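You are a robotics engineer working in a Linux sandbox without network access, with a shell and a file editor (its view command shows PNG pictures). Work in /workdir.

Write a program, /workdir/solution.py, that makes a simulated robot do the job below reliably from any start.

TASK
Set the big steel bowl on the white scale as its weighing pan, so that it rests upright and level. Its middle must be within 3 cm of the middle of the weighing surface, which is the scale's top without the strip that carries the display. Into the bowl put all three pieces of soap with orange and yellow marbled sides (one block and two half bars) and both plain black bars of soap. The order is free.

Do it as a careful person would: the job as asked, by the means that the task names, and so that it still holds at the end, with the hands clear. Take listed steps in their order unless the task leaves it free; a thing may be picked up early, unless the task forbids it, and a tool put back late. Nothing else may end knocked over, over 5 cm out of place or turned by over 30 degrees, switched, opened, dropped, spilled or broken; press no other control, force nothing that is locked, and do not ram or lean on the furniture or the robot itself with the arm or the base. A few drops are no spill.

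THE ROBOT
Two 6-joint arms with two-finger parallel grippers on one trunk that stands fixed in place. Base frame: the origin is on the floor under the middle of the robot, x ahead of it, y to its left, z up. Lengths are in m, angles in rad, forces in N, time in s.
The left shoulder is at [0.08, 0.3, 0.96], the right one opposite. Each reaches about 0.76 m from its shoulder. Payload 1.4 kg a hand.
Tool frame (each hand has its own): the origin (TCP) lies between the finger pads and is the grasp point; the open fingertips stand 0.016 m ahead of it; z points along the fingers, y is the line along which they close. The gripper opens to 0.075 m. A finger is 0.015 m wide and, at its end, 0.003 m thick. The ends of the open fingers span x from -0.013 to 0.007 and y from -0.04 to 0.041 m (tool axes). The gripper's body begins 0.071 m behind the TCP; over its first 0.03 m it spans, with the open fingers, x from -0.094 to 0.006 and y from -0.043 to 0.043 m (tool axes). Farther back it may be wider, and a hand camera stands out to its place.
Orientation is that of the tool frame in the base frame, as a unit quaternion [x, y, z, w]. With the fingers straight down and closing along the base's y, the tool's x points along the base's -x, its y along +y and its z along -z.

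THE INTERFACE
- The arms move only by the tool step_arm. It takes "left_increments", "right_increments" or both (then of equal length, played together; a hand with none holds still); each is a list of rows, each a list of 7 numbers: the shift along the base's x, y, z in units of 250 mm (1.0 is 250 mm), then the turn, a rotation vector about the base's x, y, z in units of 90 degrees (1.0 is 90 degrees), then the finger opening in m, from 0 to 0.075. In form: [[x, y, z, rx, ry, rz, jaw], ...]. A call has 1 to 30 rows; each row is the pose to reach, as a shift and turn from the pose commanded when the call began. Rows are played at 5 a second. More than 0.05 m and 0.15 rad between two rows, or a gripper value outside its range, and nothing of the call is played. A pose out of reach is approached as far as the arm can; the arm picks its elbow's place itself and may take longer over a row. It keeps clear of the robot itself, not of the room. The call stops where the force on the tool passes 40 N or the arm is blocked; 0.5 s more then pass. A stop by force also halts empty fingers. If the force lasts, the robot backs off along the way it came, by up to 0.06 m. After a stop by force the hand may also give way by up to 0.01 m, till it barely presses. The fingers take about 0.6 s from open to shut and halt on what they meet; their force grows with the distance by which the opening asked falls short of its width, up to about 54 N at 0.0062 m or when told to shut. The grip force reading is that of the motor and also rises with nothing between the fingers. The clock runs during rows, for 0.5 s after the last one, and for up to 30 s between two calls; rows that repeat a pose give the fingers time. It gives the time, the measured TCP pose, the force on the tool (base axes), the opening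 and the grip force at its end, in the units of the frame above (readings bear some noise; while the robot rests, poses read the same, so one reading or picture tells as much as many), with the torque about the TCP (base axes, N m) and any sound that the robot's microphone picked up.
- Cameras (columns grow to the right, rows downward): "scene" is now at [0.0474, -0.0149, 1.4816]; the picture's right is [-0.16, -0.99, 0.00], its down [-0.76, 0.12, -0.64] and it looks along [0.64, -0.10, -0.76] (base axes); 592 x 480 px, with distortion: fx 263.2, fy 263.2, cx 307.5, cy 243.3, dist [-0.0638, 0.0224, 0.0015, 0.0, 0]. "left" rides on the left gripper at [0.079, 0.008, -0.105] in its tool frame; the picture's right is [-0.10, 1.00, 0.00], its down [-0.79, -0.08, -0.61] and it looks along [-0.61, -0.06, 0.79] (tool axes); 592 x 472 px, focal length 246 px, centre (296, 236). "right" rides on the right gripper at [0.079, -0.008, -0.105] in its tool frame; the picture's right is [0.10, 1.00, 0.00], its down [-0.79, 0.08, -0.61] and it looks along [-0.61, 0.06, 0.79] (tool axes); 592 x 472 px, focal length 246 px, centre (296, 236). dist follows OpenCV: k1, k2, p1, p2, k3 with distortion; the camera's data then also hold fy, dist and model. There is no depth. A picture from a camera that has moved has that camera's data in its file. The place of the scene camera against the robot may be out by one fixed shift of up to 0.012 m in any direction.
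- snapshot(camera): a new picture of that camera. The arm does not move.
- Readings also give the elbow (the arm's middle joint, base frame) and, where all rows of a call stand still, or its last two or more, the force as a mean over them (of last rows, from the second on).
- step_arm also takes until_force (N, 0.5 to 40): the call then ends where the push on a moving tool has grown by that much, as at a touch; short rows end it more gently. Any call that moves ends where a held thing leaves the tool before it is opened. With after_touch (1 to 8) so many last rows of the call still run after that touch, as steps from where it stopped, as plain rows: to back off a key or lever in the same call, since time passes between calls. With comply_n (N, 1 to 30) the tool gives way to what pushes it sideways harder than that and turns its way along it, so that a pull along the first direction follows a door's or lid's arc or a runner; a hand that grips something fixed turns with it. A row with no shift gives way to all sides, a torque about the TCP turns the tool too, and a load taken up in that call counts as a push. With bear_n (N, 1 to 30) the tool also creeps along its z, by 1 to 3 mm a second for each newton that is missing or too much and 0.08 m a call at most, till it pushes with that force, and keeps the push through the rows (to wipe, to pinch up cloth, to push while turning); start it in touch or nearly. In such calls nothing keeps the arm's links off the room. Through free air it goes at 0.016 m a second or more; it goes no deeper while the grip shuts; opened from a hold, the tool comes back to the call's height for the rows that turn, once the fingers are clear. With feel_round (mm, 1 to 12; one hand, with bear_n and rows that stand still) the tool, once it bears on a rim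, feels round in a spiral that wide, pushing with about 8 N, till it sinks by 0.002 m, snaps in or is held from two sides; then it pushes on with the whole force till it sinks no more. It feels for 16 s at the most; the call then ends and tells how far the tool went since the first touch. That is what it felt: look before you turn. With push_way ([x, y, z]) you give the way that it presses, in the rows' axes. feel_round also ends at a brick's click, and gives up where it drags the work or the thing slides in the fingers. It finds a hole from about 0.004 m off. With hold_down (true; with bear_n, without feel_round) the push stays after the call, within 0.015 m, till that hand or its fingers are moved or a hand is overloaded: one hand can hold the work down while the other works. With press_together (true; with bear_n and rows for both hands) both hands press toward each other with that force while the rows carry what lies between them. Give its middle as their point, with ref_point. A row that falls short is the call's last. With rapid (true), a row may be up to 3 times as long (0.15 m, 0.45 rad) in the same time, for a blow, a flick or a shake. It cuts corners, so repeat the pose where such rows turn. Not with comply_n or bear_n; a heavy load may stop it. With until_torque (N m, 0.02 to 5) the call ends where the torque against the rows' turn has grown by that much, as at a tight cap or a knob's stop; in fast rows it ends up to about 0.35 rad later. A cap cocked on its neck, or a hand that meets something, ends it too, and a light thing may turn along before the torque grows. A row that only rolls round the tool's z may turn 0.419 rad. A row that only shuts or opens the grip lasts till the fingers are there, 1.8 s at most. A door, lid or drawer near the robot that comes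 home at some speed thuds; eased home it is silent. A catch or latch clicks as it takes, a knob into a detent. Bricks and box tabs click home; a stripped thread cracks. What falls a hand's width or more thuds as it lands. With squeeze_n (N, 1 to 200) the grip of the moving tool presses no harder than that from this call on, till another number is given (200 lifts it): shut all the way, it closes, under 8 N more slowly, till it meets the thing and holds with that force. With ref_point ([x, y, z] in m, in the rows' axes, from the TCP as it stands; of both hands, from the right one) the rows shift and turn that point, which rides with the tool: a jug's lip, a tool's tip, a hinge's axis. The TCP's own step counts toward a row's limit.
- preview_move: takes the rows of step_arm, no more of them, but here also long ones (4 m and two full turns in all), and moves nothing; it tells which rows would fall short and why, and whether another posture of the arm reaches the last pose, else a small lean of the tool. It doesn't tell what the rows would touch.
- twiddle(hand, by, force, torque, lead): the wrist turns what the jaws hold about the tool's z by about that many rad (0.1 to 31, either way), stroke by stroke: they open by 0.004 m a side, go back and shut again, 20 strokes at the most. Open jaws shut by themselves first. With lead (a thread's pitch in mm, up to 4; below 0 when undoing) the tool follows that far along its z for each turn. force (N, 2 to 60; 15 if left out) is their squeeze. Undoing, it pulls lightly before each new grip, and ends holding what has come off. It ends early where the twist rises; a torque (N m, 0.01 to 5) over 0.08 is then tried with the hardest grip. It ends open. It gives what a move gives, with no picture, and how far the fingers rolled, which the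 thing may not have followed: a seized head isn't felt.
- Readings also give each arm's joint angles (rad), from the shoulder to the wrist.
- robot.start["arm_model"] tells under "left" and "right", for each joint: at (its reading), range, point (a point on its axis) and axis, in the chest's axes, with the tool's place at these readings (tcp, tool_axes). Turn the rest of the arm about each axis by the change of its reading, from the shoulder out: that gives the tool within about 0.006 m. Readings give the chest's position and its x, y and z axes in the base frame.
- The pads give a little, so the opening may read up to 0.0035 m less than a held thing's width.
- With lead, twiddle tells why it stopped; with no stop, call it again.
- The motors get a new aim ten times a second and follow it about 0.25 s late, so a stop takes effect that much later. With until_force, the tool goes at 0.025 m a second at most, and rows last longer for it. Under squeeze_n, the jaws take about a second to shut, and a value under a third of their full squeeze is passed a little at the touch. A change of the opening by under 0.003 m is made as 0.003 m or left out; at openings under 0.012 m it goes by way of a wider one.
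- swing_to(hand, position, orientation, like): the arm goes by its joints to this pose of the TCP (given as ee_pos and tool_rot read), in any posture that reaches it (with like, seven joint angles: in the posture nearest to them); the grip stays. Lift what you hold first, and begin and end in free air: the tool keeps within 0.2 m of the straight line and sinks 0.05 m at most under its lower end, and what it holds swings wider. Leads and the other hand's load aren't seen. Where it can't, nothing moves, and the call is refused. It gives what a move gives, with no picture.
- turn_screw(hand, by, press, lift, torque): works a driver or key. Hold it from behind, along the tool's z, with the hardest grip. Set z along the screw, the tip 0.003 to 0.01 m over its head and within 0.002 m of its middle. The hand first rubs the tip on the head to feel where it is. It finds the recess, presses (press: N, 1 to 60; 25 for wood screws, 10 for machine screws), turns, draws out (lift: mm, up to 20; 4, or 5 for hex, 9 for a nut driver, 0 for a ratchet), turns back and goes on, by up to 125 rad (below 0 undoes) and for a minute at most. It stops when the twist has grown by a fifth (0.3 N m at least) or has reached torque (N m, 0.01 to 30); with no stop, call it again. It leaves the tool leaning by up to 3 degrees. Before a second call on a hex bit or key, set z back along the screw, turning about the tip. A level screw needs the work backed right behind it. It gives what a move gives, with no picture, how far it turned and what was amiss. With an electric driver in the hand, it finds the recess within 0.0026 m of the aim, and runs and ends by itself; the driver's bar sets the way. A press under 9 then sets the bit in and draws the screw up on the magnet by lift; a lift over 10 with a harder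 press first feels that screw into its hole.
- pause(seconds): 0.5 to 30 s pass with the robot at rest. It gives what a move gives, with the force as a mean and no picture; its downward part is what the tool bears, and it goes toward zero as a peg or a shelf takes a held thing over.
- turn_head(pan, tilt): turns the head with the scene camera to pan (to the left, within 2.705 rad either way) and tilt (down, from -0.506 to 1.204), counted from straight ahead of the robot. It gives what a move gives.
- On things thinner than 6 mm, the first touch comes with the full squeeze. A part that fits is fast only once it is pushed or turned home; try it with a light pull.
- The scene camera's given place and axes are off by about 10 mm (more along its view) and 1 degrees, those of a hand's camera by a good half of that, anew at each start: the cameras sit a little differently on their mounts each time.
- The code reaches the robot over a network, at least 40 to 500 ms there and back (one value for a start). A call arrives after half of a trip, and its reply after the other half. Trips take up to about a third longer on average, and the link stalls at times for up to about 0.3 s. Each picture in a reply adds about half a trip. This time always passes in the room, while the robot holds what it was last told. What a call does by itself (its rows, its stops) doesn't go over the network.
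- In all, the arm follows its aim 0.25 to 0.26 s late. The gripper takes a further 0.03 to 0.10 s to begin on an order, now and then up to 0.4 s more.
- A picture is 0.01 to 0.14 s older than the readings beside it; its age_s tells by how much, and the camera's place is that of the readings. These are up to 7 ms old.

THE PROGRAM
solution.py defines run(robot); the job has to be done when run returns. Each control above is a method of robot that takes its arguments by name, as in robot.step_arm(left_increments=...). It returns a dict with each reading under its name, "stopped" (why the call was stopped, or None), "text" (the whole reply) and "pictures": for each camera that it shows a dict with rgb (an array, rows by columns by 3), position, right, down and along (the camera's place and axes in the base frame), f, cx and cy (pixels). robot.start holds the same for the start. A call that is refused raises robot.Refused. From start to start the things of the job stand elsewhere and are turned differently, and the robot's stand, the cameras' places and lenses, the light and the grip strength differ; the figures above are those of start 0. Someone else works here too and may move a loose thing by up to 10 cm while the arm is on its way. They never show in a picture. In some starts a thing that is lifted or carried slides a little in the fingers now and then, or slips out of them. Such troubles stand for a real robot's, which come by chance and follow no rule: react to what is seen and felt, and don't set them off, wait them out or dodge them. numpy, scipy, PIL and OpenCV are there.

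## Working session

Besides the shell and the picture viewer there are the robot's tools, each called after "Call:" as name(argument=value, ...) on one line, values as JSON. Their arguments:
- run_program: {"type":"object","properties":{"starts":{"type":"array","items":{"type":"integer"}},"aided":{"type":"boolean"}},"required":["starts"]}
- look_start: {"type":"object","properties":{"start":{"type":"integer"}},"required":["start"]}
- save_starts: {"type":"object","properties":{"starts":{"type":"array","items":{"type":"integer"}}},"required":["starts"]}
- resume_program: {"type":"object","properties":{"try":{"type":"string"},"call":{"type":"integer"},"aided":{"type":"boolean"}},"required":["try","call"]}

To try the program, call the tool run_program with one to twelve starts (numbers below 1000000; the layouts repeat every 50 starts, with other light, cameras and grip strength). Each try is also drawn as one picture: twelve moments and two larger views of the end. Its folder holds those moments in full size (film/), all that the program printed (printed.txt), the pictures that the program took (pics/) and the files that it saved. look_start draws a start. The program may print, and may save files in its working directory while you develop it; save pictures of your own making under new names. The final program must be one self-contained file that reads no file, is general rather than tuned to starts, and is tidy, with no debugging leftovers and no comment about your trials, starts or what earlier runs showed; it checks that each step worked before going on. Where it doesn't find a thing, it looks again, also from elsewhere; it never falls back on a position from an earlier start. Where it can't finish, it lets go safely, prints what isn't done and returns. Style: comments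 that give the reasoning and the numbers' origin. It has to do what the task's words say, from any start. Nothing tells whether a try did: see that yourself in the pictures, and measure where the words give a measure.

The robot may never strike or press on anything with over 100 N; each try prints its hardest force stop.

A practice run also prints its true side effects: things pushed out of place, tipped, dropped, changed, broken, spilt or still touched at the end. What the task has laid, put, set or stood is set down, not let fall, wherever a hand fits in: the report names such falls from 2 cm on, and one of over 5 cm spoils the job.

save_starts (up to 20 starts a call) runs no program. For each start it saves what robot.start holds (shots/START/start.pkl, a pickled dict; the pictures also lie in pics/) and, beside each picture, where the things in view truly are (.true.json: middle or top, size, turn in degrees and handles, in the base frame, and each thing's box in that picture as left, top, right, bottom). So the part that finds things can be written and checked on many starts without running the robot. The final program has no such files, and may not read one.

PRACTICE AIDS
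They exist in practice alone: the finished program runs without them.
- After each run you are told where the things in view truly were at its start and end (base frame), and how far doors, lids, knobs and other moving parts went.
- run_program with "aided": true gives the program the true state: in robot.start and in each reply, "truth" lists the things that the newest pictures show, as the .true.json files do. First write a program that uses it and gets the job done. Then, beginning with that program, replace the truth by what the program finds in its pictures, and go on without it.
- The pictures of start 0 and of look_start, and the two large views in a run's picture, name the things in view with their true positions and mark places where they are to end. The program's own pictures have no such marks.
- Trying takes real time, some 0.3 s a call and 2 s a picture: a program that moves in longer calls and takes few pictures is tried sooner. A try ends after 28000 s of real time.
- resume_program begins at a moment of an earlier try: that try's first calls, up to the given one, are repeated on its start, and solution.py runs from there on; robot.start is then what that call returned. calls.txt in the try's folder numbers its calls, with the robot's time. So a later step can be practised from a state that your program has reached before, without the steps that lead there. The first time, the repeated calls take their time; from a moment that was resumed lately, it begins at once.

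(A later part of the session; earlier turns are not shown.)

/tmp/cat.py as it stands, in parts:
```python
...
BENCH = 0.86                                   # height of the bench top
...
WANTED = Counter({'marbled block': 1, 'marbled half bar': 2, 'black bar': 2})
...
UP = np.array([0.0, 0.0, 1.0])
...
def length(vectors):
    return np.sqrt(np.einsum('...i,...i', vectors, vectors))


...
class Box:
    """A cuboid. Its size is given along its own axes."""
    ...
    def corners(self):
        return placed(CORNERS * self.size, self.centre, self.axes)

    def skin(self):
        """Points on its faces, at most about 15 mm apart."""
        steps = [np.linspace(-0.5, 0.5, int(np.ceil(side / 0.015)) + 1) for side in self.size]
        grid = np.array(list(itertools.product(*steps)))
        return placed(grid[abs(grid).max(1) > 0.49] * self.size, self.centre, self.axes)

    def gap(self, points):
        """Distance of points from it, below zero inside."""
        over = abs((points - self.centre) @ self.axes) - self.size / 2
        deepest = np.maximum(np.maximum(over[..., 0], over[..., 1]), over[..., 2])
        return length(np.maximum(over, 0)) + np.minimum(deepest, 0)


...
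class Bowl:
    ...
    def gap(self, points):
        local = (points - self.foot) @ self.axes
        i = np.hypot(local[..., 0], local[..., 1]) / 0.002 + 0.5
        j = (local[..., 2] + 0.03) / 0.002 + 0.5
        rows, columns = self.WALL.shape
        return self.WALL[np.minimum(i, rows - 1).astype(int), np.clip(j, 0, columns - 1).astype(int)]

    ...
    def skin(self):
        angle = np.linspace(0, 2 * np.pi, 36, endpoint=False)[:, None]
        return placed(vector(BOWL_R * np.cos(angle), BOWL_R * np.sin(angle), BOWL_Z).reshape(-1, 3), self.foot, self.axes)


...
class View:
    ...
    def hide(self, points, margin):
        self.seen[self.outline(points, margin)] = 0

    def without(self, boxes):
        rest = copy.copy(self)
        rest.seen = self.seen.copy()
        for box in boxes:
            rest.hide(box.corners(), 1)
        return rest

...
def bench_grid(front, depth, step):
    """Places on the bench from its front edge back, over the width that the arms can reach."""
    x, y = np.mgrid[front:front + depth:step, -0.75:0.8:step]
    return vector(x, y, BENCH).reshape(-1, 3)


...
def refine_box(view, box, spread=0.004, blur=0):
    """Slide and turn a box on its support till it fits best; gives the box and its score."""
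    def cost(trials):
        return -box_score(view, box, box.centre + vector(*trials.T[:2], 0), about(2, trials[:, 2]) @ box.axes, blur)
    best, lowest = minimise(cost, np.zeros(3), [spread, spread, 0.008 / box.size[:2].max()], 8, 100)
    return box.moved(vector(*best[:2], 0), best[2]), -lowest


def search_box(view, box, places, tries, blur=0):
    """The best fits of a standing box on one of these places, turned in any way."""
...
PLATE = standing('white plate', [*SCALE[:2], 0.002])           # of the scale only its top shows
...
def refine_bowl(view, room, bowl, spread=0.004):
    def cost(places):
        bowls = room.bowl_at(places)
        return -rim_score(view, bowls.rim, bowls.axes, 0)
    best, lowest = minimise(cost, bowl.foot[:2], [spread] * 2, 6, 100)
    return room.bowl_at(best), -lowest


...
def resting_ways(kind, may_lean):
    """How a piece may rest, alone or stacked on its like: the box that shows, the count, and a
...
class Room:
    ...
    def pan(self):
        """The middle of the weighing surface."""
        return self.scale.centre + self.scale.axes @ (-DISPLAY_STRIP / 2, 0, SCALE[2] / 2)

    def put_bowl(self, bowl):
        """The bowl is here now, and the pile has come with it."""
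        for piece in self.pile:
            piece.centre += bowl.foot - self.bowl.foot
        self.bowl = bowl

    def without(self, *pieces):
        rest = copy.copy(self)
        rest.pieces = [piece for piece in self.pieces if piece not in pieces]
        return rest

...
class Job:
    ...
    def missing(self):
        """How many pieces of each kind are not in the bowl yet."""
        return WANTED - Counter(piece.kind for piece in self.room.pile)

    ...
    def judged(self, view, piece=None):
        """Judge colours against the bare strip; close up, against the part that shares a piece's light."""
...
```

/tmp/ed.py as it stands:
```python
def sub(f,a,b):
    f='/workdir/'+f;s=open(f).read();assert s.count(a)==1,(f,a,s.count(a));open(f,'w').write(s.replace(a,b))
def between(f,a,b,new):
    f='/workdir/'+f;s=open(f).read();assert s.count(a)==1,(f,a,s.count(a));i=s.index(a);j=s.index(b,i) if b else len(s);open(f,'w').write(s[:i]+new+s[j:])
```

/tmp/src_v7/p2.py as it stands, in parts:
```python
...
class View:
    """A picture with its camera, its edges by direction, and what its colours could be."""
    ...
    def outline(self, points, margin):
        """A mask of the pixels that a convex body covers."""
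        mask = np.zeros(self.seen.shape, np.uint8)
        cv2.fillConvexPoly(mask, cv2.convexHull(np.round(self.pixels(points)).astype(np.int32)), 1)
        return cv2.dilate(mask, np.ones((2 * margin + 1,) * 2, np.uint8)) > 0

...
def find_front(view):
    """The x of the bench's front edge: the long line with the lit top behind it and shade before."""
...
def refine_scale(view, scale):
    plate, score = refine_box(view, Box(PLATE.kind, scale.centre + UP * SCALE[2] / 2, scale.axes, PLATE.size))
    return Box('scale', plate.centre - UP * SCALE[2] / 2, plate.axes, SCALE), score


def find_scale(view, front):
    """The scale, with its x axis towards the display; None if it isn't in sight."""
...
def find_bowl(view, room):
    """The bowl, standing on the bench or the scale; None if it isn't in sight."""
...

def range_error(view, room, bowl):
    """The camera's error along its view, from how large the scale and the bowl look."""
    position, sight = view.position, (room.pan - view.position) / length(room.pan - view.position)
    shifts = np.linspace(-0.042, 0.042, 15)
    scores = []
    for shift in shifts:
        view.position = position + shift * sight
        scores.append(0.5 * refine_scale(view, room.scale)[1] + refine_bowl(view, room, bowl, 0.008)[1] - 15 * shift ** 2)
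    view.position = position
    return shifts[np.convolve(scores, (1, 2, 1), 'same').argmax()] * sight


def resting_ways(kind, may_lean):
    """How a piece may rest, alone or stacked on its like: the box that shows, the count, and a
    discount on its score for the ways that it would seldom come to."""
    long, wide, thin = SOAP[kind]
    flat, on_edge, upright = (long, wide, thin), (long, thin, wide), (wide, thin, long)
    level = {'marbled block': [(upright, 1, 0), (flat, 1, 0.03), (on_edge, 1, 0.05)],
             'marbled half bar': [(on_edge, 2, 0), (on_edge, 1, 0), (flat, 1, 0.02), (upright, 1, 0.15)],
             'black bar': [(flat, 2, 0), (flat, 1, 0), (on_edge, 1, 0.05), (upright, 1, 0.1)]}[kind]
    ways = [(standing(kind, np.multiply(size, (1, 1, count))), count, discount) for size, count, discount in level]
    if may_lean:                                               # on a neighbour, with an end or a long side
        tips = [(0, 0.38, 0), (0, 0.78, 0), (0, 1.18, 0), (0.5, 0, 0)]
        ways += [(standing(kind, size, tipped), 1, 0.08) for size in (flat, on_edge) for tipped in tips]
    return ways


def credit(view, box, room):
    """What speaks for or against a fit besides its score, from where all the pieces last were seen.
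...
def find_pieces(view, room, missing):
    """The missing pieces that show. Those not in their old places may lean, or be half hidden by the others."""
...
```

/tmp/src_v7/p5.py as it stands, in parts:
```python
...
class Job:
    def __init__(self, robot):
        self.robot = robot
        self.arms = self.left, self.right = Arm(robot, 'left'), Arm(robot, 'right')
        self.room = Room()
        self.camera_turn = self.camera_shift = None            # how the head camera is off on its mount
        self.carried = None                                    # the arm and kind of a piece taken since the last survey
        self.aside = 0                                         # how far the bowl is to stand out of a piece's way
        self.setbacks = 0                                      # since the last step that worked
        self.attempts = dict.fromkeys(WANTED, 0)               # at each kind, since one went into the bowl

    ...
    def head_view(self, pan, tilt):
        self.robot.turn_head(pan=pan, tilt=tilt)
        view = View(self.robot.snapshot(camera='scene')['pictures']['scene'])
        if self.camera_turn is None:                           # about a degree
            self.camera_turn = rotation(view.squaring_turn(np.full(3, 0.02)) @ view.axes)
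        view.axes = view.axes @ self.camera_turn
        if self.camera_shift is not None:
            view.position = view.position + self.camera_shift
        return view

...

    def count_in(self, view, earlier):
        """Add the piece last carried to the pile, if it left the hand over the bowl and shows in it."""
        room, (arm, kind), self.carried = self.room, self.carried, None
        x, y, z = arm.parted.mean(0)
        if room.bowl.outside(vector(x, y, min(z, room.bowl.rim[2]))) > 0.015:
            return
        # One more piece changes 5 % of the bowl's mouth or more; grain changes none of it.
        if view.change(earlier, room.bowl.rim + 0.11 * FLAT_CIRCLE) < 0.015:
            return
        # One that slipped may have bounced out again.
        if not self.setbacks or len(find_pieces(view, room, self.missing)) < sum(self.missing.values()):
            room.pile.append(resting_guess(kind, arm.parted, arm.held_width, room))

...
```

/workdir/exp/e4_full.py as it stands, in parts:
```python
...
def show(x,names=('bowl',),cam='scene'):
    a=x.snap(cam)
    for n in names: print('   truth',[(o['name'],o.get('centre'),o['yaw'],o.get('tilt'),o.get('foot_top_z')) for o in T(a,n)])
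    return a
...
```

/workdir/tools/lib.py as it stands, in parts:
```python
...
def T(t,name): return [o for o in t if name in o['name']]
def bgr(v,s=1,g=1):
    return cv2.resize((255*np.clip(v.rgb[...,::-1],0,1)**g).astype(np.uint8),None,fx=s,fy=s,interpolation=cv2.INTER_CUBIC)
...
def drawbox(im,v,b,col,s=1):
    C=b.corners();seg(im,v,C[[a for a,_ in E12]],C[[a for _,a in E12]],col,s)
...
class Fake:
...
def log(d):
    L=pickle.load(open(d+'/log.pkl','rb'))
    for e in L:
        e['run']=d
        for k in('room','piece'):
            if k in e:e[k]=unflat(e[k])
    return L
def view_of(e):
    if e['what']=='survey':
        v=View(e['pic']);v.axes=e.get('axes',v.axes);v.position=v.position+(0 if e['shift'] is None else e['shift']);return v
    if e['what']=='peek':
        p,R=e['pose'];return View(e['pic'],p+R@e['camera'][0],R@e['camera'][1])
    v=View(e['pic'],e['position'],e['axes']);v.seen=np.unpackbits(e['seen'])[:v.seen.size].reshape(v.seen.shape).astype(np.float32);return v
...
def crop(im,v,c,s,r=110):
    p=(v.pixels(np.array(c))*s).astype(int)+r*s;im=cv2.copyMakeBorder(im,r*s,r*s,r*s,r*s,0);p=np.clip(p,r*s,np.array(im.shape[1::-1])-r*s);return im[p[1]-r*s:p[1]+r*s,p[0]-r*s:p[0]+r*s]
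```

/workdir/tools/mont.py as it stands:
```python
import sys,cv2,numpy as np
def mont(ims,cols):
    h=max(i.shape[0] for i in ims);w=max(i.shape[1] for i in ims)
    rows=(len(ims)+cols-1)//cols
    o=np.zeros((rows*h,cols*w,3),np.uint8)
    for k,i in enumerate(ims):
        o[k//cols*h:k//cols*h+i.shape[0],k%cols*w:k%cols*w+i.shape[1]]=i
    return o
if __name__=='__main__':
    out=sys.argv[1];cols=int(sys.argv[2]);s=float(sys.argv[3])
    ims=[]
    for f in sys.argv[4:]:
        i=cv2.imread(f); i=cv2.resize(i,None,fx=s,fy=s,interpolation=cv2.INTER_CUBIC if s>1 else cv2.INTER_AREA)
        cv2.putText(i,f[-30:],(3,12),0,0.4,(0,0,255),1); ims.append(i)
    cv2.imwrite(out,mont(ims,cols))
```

View /workdir/view/a.png

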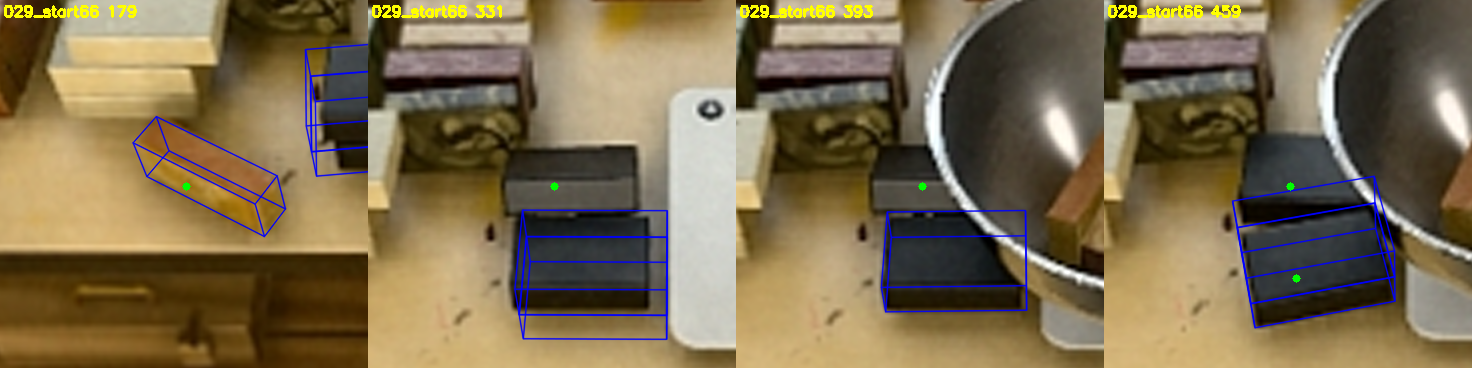

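```bash
cd /workdir; cat > /tmp/st.py <<'E'
exec(open('/workdir/tools/lib.py').read())
from multiprocessing import Pool
def one(d):
    job=Job(Fake(0));out=[];seen=set();err=[]
    for e in log(d):
        if e['what']!='survey' or 'label' in e or not e['truth']:continue
        r=job.room=e['room'];t=e['truth'];pan=T(t,'pan')
        if pan:P=np.array(pan[0]['top'])
        b=np.array(T(t,'bowl')[0]['centre'])
        if length((b-P)[:2])<.03:err.append(((r.bowl.foot-r.pan)-(b-P))[:2]*1000)
        for kind,name in(('black bar','tar soap'),('marbled half bar','half')):
            th=[np.array(o['centre']) for o in T(t,name) if length((np.array(o['centre'])-b)[:2])>.1 and o['centre'][2]>.8]
            if len(th)!=2:continue
            stack=length((th[0]-th[1])[:2])<.016;key=(kind,stack,tuple(np.round(th[0]*100)),length((b-P)[:2])<.03)
            if key in seen:continue
            seen.add(key);v=job.judged(view_of(e));v=v.without([Box('edge',(r.front,0,BENCH),np.eye(3),(0.004,1,0))]);v.hide(r.bowl.skin(),2)
            pl=bench_grid(r.front+.005,.15,.006);pl=pl[length((pl-(th[0]+th[1])/2-(r.pan-P))[:,:2])<.06]
            ways=resting_ways(kind,False);sc=[max([s for _,s in search_box(v,w,pl,3)],default=0) for w,_,_ in ways[:3]]
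            out.append((kind,stack,sc[0],max(sc[1:]),d[-11:],e['call']))
    return out,(d[-11:],np.mean(err or [[0,0]],0))
cv2.setNumThreads(1)
with Pool(2) as p:R=p.map(one,sorted(d for d in glob.glob('/workdir/runs/02[0-59]*') if glob.glob(d+'/log.pkl')))
E=np.array([r[1][1] for r in R]);print('bowl-pan err mean',E.mean(0),'sd',E.std(0),[(r[1][0],r[1][1].round().tolist()) for r in R if length(r[1][1])>7.5])
O=sum((r[0] for r in R),[])
for kind in('black bar','marbled half bar'):
    A=np.array([o[2:4] for o in O if o[0]==kind and o[1]]);print(kind,len(A),'stack',np.percentile(A[:,0],[0,10,50,100]),'single',np.percentile(A[:,1],[0,50,90,100]),'diff',np.percentile(A[:,0]-A[:,1],[0,5,10,50,100]))
    for o in O:
        if o[0]==kind and not o[1]:print('  apart %.2f %.2f'%o[2:4],*o[4:])
E
OMP_NUM_THREADS=1 python /tmp/st.py
```

```text
bowl-pan err mean [ 2.151 -0.4  ] sd [1.602 1.345] [('029_start66', [9.0, -8.0])]
black bar 103 stack [0.855 0.911 0.965 1.059] single [0.669 0.763 0.823 0.876] diff [0.048 0.146 0.159 0.202 0.28 ]
  apart 0.79 0.71 020_start14 194
  apart 0.75 0.93 022_start33 214
  apart 0.70 0.82 024_start34 336
  apart 0.59 0.86 024_start37 333
  apart 0.59 0.82 024_start37 393
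  apart 0.54 0.81 024_start37 567
  apart 0.63 0.85 024_start37 623
  apart 0.71 0.90 024_start37 653
  apart 0.68 0.91 024_start37 718
  apart 0.84 1.09 024_start37 744
  apart 0.61 0.82 024_start38 255
  apart 0.63 0.89 024_start38 278
  apart 0.79 0.91 029_start66 331
  apart 0.71 0.96 029_start66 393
  apart 0.74 0.86 029_start66 459
marbled half bar 90 stack [0.776 0.821 0.883 0.961] single [0.613 0.742 0.79  0.835] diff [0.055 0.08  0.09  0.147 0.203]
  apart 0.73 0.62 023_start26 162
  apart 0.48 0.67 024_start37 146
  apart 0.51 0.69 024_start37 174
  apart 0.53 0.78 024_start37 206
  apart 0.58 0.77 024_start37 249
```

```bash
cd /workdir; python - <<'E'
exec(open('/tmp/ed.py').read())
between('src/p2.py','''        for way, count, discount in resting_ways(kind, may_lean):
            if count <= missing[kind]:''','''    fits = sorted(fits, key=lambda fit: -fit[0])[:40]''','''        found = [(box, score - discount, count) for way, count, discount in resting_ways(kind, may_lean)
                 if count <= missing[kind] for box, score in search_box(view, way, places[part], 2 if way.leans else 4)]
        for box, score, count in found:
            # A true stack fits better than any single piece in its place; two that lie side by side don't.
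            if count == 1 or not any(rival > score and box.gap(single.centre) < 0.005 for single, rival, _ in found):
                worth = (score + credit(view, box, room) - 0.52) * count                     # true fits: 0.55 to 1.1
                if worth > 0:
                    fits.append((worth, count, box, view.outline(box.corners(), 0)))
''')
E
head -3 runs/029_start66/debug.txt | cut -c1-330; python - <<'E'
exec(open('/workdir/tools/lib.py').read())
L=log('runs/029_start66');job=Job(Fake(0));ims=[]
for e in [x for x in L if x['what']=='survey' and x['call'] in(4,331)]:
    r=job.room=e['room'];v=job.judged(view_of(e));im=bgr(v,5);drawbox(im,v,r.scale,(255,0,0),5);s,sc=refine_scale(v,r.scale);drawbox(im,v,s,(0,0,255),5);print(sc,(s.centre-r.scale.centre)*1000,e['shift'])
    ims.append(crop(im,v,r.scale.centre,5,55))
cv2.imwrite('view/a.png',np.hstack(ims))
E
```

```text
[4|9]    station False None goal [0 0 0] [('steel mixing b', [514, -351, 922], 110.0, 0)]
[6|12] SURVEY pan [496 -72 878] yaw -0.8 front -98 pile 0 bowl [  15 -267  -18] lack[-11,142,874]92/27 lack[-11,142,900]92/27 half[-54,285,879]72/37 half[-54,285,916]72/37 ed b[-71,374,904]36/88
[6|12]    truth steb[514,-351,922](110,0) kit [512,-80,878](90,None) marh[446,210,916](-90,0) marh[445,209,879](-90,0) marb[425,301,904](103,0) tarr[490,67,900](-90,0) tarr[486,61,873](-90,0)
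0.9999474777484657 [0. 0. 0.] None
0.8417149837914003 [ -5.201 -10.961   0.   ] [-0.021  0.006  0.029]
```

View /workdir/view/a.png

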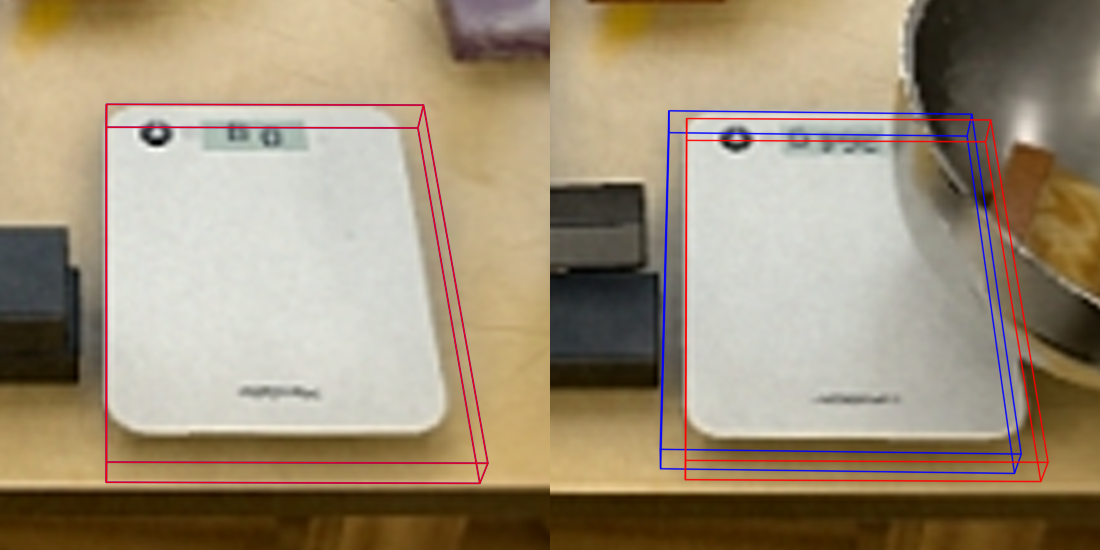

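```bash
cd /workdir; cat > /tmp/rg.py <<'E'
exec(open('/workdir/tools/lib.py').read())
out=[]
for d in sorted(glob.glob('/workdir/runs/02[0-59]*')):
    if not glob.glob(d+'/log.pkl'):continue
    e=[x for x in log(d) if x['what']=='survey' and 'label' not in x][0];out.append(round(1000*length(e['shift'])*-np.sign(e['shift'][2])))
print(sorted(out))
L=log('runs/029_start66');job=Job(Fake(0));e=L[0];r=job.room=e['room'];v=job.judged(view_of(e));p0=v.position.copy();s=(r.pan-p0)/length(r.pan-p0)
print(e['pic']['f'],e['pic']['fy'],p0)
b=Bowl(r.pan+[.002,-.271,-.018])
for sh in np.arange(-.12,.01,.012):
    v.position=p0+sh*s;sc=refine_box(v,Box(PLATE.kind,r.scale.centre+UP*.009,r.scale.axes,PLATE.size),.008);bw=refine_bowl(v,r,b,.015)
    print('%.0f %.2f %.2f'%(sh*1000,sc[1],bw[1]),np.round((bw[0].foot-sc[0].centre)*1000))
E
OMP_NUM_THREADS=1 python /tmp/rg.py; ls shots | wc -l; ls tools
```

```text
[-36, -36, -36, -36, -36, -30, -30, -30, -30, -30, -30, -30, -30, -30, -24, -24, -24, -24, -24, -24, -24, -18, -18, -18, -18, -18, -18, -18, -12, -12, -12, -12, -12, -12, -12, -12, -6, -6, -6, -6, -6, -6, 0, 0, 6]
303.0 303.0 [0.056 0.    1.467]
-120 0.75 0.35 [  -5. -316.  -18.]
-108 0.83 0.33 [  -6. -308.  -18.]
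-96 1.00 0.39 [  -7. -288.  -18.]
-84 1.10 0.42 [ -11. -281.  -18.]
-72 1.18 0.43 [ -14. -279.  -18.]
-60 1.18 0.45 [ -14. -273.  -18.]
-48 1.13 0.41 [ -14. -268.  -18.]
-36 1.02 0.32 [ -16. -266.  -18.]
-24 1.00 0.30 [  -4. -257.  -18.]
-12 1.03 0.25 [ -31. -243.  -18.]
-0 1.00 0.25 [ -33. -237.  -18.]
40
ana.py
carry.py
dbg.sh
drop.py
explib.py
handstrays.py
kin.py
lib.py
mk.sh
mont.py
pm.py
pnp.py
show.py
stock.py
strays.py
vis.py
```

```bash
cd /workdir; python - <<'E'
exec(open('/tmp/ed.py').read())
between('src/p2.py','def range_error','def resting_ways','''def range_error(view, room, bowl=None):
    """The camera's error along its view, which may be 7 cm: roughly from how large the scale
    looks, or finely from the scale and the bowl together."""
    position, sight = view.position, (room.pan - view.position) / length(room.pan - view.position)
    shifts = np.linspace(-1, 1, 15) * (0.035 if bowl else 0.098)
    scores = []
    for shift in shifts:
        view.position = position + shift * sight
        scores.append(0.5 * refine_scale(view, room.scale)[1] - 5 * shift ** 2
                      + (refine_bowl(view, room, bowl, 0.008)[1] if bowl else 0))
    view.position = position
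    return shifts[np.convolve(scores, (1, 2, 1), 'same').argmax()] * sight


''')
sub('src/p2.py','''scale.axes, PLATE.size))
''','''scale.axes, PLATE.size), 0.007)
''')
sub('src/p5.py',"        self.camera_turn = self.camera_shift = None            # how the head camera is off on its mount\n","        self.camera_turn, self.camera_shift = None, np.zeros(3)         # how the head camera is off on its mount\n")
between('src/p5.py','''        view.axes = view.axes @ self.camera_turn''','    def count_in','''        view.position, view.axes = view.position + self.camera_shift, view.axes @ self.camera_turn
        return view

    def locate_scale(self, view, shift=0.0):
        """Find the bench's edge and the scale, with the camera shifted so. Tells whether they show."""
        room = self.room
        view.position, self.camera_shift = view.position + shift, self.camera_shift + shift
        room.front = find_front(view) or room.front
        room.scale = room.front and find_scale(self.judged(view), room.front)
        return bool(room.scale)

    def find_station(self, view):
        """Find the scale and the bowl, and at first the camera's error. Tells whether both show."""
        room, first = self.room, self.room.bowl is None
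        if not (room.scale or self.locate_scale(view)) or first and not self.locate_scale(view, range_error(view, room)):
            return False
        bowl = find_bowl(self.judged(view), room)
        if not bowl or first and not self.locate_scale(view, range_error(view, room, bowl)):
            return False
        if length(bowl.foot - room.pan) > 0.15 and refine_scale(view, room.scale)[1] < 0.5:
            room.scale = None                                  # it is uncovered, but not in its place
            return False
        room.put_bowl(refine_bowl(view, room, bowl, 0.008)[0] if first else bowl)
        return True

''')
E
cat > tools/station.py <<'E'
# usage: station.py RUNGLOB... : replays the first look of each run
exec(open('/workdir/tools/lib.py').read())
from multiprocessing import Pool
def one(d):
    L=log(d);e=[x for x in L if x['what']=='survey'][0];old=[x for x in L if x['what']=='survey' and 'label' not in x][0]
    job=Job(Fake(0));v=View(e['pic']);v.axes=e['axes'];t0=time.time();ok=job.find_station(v);t0=time.time()-t0
    if not ok:print(d,'FAIL');return [0]*12
    r=job.room;t=e['truth'];P=np.array(T(t,'pan')[0]['top']);b=np.array(T(t,'bowl')[0]['centre']);o=old['room']
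    F=find_pieces(v,r,WANTED);k=np.array([x for x in t if x['name']=='marbled soap bar'][0]['centre'])
    blk=[f for f in F if f.kind=='marbled block'][0].centre;ob=[f for f in o.pieces if f.kind=='marbled block'][0].centre
    if len(F)<5:print(d,len(F))
    return [-np.sign(job.camera_shift[2])*length(job.camera_shift),*((r.bowl.foot-r.pan)-(b-P))[:2],(blk-r.bowl.foot-(k-b))[1],r.front-r.pan[0],*(r.pan-P)[:2],*((o.bowl.foot-o.pan)-(b-P))[:2],(ob-o.bowl.foot-(k-b))[1],o.front-o.pan[0],t0/1000]
cv2.setNumThreads(1)
D=sorted(d for g in sys.argv[1:] for d in glob.glob('/workdir/runs/'+g) if glob.glob(d+'/log.pkl'))
with Pool(2) as p:R=np.array(p.map(one,D))*1000
print('shift bowlx bowly span front panx pany | old bowlx bowly span front | s')
for n,f in(('mean',np.mean),('sd',np.std),('min',np.min),('max',np.max)):print(n,f(R,0).round(1))
print(sorted(R[:,0].round().astype(int).tolist()))
E
OMP_NUM_THREADS=1 python tools/station.py "02[0-59]*"
```

```text
shift bowlx bowly span front panx pany | old bowlx bowly span front | s
mean [ -22.2    1.9   -3.5    6.9 -113.7  -13.8    5.5    1.9   -2.7    4.8 -113.2    2.1]
sd [14.9  1.8  1.7  3.7  1.2  8.9  6.8  2.7  2.   4.5  2.4  0.2]
min [ -61.    -2.1   -5.8   -1.5 -117.   -41.   -11.6   -3.1   -5.5  -10.4 -116.4    1.6]
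max [   9.     9.1    1.9   13.4 -111.9    7.3   21.7   13.5    3.6   13.8  -98.4    2.6]
[-61, -53, -53, -53, -42, -33, -33, -33, -33, -29, -29, -29, -28, -28, -28, -28, -28, -28, -24, -24, -24, -23, -23, -23, -23, -23, -19, -19, -14, -14, -14, -14, -10, -10, -10, -9, -9, -9, -5, -5, -5, -5, 0, 0, 9]
```

```bash
cd /workdir && ls && cat mk.sh && wc -l src/*.py dev/*.py && cat src/p1.py
```

```text
dev
exp
mk.sh
pics
runs
shots
solution.py
src
start0
tools
view
#!/bin/bash
cd /workdir; if [ "$1" = final ]; then cat src/p[1-5].py > solution.py; else cat src/p[1-5].py dev/harness.py > solution.py; fi; python -c "import ast;ast.parse(open('solution.py').read())" && wc -l solution.py
  188 src/p1.py
  411 src/p2.py
  376 src/p3.py
  289 src/p4.py
  341 src/p5.py
   11 dev/collect.py
  152 dev/harness.py
 1768 total
"""Set the steel bowl on the scale and lay the marbled and the black soap into it.

The head camera finds the things by matching their outlines and colours. The right hand
carries the bowl by its rim; the soap is then moved piece by piece. The arms are soft and read
some degrees off, so each hand looks with its own camera before it grips or enters the bowl,
and it feels a set-down from how the arm falls behind its command. The bench is looked over
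again after every step, so whatever was moved or has slipped is taken from where it then lies.

Lengths are in m and angles in rad, in the base frame. A pose is a pair (position, axes).
Most functions take whole stacks of candidates along their leading dimensions.
"""
import copy
import functools
import itertools
from collections import Counter

import cv2
import numpy as np
from scipy.spatial.transform import Rotation

# Sizes of the furniture and the things, measured on them.
BENCH = 0.86                                   # height of the bench top
STOCK_FROM, STOCK_HEIGHT = 0.098, 0.085        # other soap fills the bench behind a front strip
SCALE = np.array([0.22, 0.17, 0.018])
DISPLAY_STRIP = 0.036                          # along one short side of the scale's top
RIM_HEIGHT, RIM_OUTER, RIM_INNER = 0.124, 0.129, 0.1225
BOWL_R = np.array([0, 0.05, 0.07, 0.084, 0.101, 0.111, 0.117, 0.12, 0.129])    # wall profile
BOWL_Z = np.array([0, 0.0001, 0.012, 0.025, 0.05, 0.075, 0.1, 0.122, 0.124])
SOAP = {'marbled block': (0.088, 0.042, 0.035),                                # longest side first
        'marbled half bar': (0.089, 0.037, 0.022),
        'black bar': (0.088, 0.058, 0.027)}
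WANTED = Counter({'marbled block': 1, 'marbled half bar': 2, 'black bar': 2})

OPEN = 0.075
UP = np.array([0.0, 0.0, 1.0])
FINGERS_DOWN = np.diag([-1.0, 1.0, -1.0])
CORNERS = np.array(list(itertools.product((-0.5, 0.5), repeat=3)))
FLAT_CIRCLE = np.array([(np.cos(angle), np.sin(angle), 0) for angle in np.arange(24) * np.pi / 12])
RANDOM = np.random.default_rng(0)


class Setback(Exception):
    """A step did not go as it should; the bench has to be looked at afresh."""


# ------------------------------------------------------------------------------- geometry

def rotation(vector):
    return Rotation.from_rotvec(vector).as_matrix()


def turn_between(first, second):
    """The rotation vector that takes the first axes to the second."""
    return Rotation.from_matrix(second @ np.swapaxes(first, -1, -2)).as_rotvec()


def about(axis, angle):
    """Rotation about the x, y or z axis (0, 1 or 2)."""
    i, j = (axis + 1) % 3, (axis + 2) % 3
    matrix = np.zeros(np.shape(angle) + (3, 3))
    matrix[..., axis, axis] = 1
    matrix[..., i, i] = matrix[..., j, j] = np.cos(angle)
    matrix[..., j, i] = np.sin(angle)
    matrix[..., i, j] = -np.sin(angle)
    return matrix


def hand_axes(heading, tilt, bank=0.0):
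    """Fingers down, then tilted towards the heading; bank tips the line they close along."""
    return about(2, heading) @ about(0, bank) @ about(1, -tilt) @ FINGERS_DOWN


def vector(x, y, z):
    return np.stack(np.broadcast_arrays(x, y, z), -1).astype(float)


def length(vectors):
    return np.sqrt(np.einsum('...i,...i', vectors, vectors))


def placed(points, position, axes):
    """Points of a body, in the frame in which the body has this pose."""
    return points @ np.swapaxes(axes, -1, -2) + position[..., None, :]


def short_of(wanted, value):
    return np.maximum(0, wanted - value)


def minimise(cost, mean, spread, rounds=14, batch=200):
    """Cross-entropy search: the costs here are cheap in batches but have kinks and side minima."""
    mean = np.array(mean, float)
    best, covariance = mean, np.diag(np.square(spread))
    for _ in range(rounds):
        trials = RANDOM.multivariate_normal(mean, covariance, batch, check_valid='ignore')
        trials[0], trials[1] = best, mean
        costs = cost(trials)
        elite = trials[np.argsort(costs)[:batch // 10]]
        covariance = 0.25 * covariance + 0.75 * (elite - mean).T @ (elite - mean) / len(elite)
        best, mean = elite[0], elite.mean(0)
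    return best, costs.min()


class Box:
    """A cuboid. Its size is given along its own axes."""

    def __init__(self, kind, centre, axes, size):
        self.kind, self.axes = kind, axes
        self.centre, self.size = np.array(centre, float), np.array(size, float)

    def moved(self, shift, yaw=0.0):
        return Box(self.kind, self.centre + shift, about(2, yaw) @ self.axes, self.size)

    @property
    def leans(self):
        return self.axes[2, 2] < 0.9999

    @property
    def bottom(self):
        return self.centre[2] - abs(self.axes[2]) @ self.size / 2

    @property
    def top(self):
        return 2 * self.centre[2] - self.bottom

    def corners(self):
        return placed(CORNERS * self.size, self.centre, self.axes)

    def skin(self):
        """Points on its faces, at most about 15 mm apart."""
        steps = [np.linspace(-0.5, 0.5, int(np.ceil(side / 0.015)) + 1) for side in self.size]
        grid = np.array(list(itertools.product(*steps)))
        return placed(grid[abs(grid).max(1) > 0.49] * self.size, self.centre, self.axes)

    def gap(self, points):
        """Distance of points from it, below zero inside."""
        over = abs((points - self.centre) @ self.axes) - self.size / 2
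        deepest = np.maximum(np.maximum(over[..., 0], over[..., 1]), over[..., 2])
        return length(np.maximum(over, 0)) + np.minimum(deepest, 0)


def standing(kind, size, tipped=(0, 0, 0)):
    """A box over the origin with its lowest corner at height zero."""
    box = Box(kind, np.zeros(3), rotation(tipped), size)
    return box.moved(-box.bottom * UP)


def wall_table():
    """Distance from the bowl's wall, by radius and height, in steps of 2 mm."""
    along = np.linspace(0, len(BOWL_R) - 1, 250)
    wall_r, wall_z = (np.interp(along, range(len(part)), part) for part in (BOWL_R, BOWL_Z))
    r, z = np.mgrid[0:0.2:0.002, -0.03:0.2:0.002]
    return np.hypot(r[..., None] - wall_r, z[..., None] - wall_z).min(-1) - 0.003


class Bowl:
    WALL = wall_table()

    def __init__(self, foot, axes=np.eye(3)):
        self.foot, self.axes = np.array(foot, float), axes

    @property
    def rim(self):
        return self.foot + self.axes[..., 2] * RIM_HEIGHT

    def gap(self, points):
        local = (points - self.foot) @ self.axes
        i = np.hypot(local[..., 0], local[..., 1]) / 0.002 + 0.5
        j = (local[..., 2] + 0.03) / 0.002 + 0.5
        rows, columns = self.WALL.shape
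        return self.WALL[np.minimum(i, rows - 1).astype(int), np.clip(j, 0, columns - 1).astype(int)]

    def outside(self, points):
        """How far points lie outside the bowl taken as a solid."""
        local = points - self.foot
        return np.maximum(local[..., 2] - RIM_HEIGHT, length(local[..., :2]) - np.interp(local[..., 2], BOWL_Z, BOWL_R))

    def above_floor(self, points):
        """Height of points over the bowl's inside, which lies 3 to 4 mm within the profile."""
        local = points - self.foot
        r = np.hypot(local[..., 0], local[..., 1]) + 0.004
        return local[..., 2] - 0.003 - np.interp(r, BOWL_R, BOWL_Z)

    def skin(self):
        angle = np.linspace(0, 2 * np.pi, 36, endpoint=False)[:, None]
        return placed(vector(BOWL_R * np.cos(angle), BOWL_R * np.sin(angle), BOWL_Z).reshape(-1, 3), self.foot, self.axes)
```

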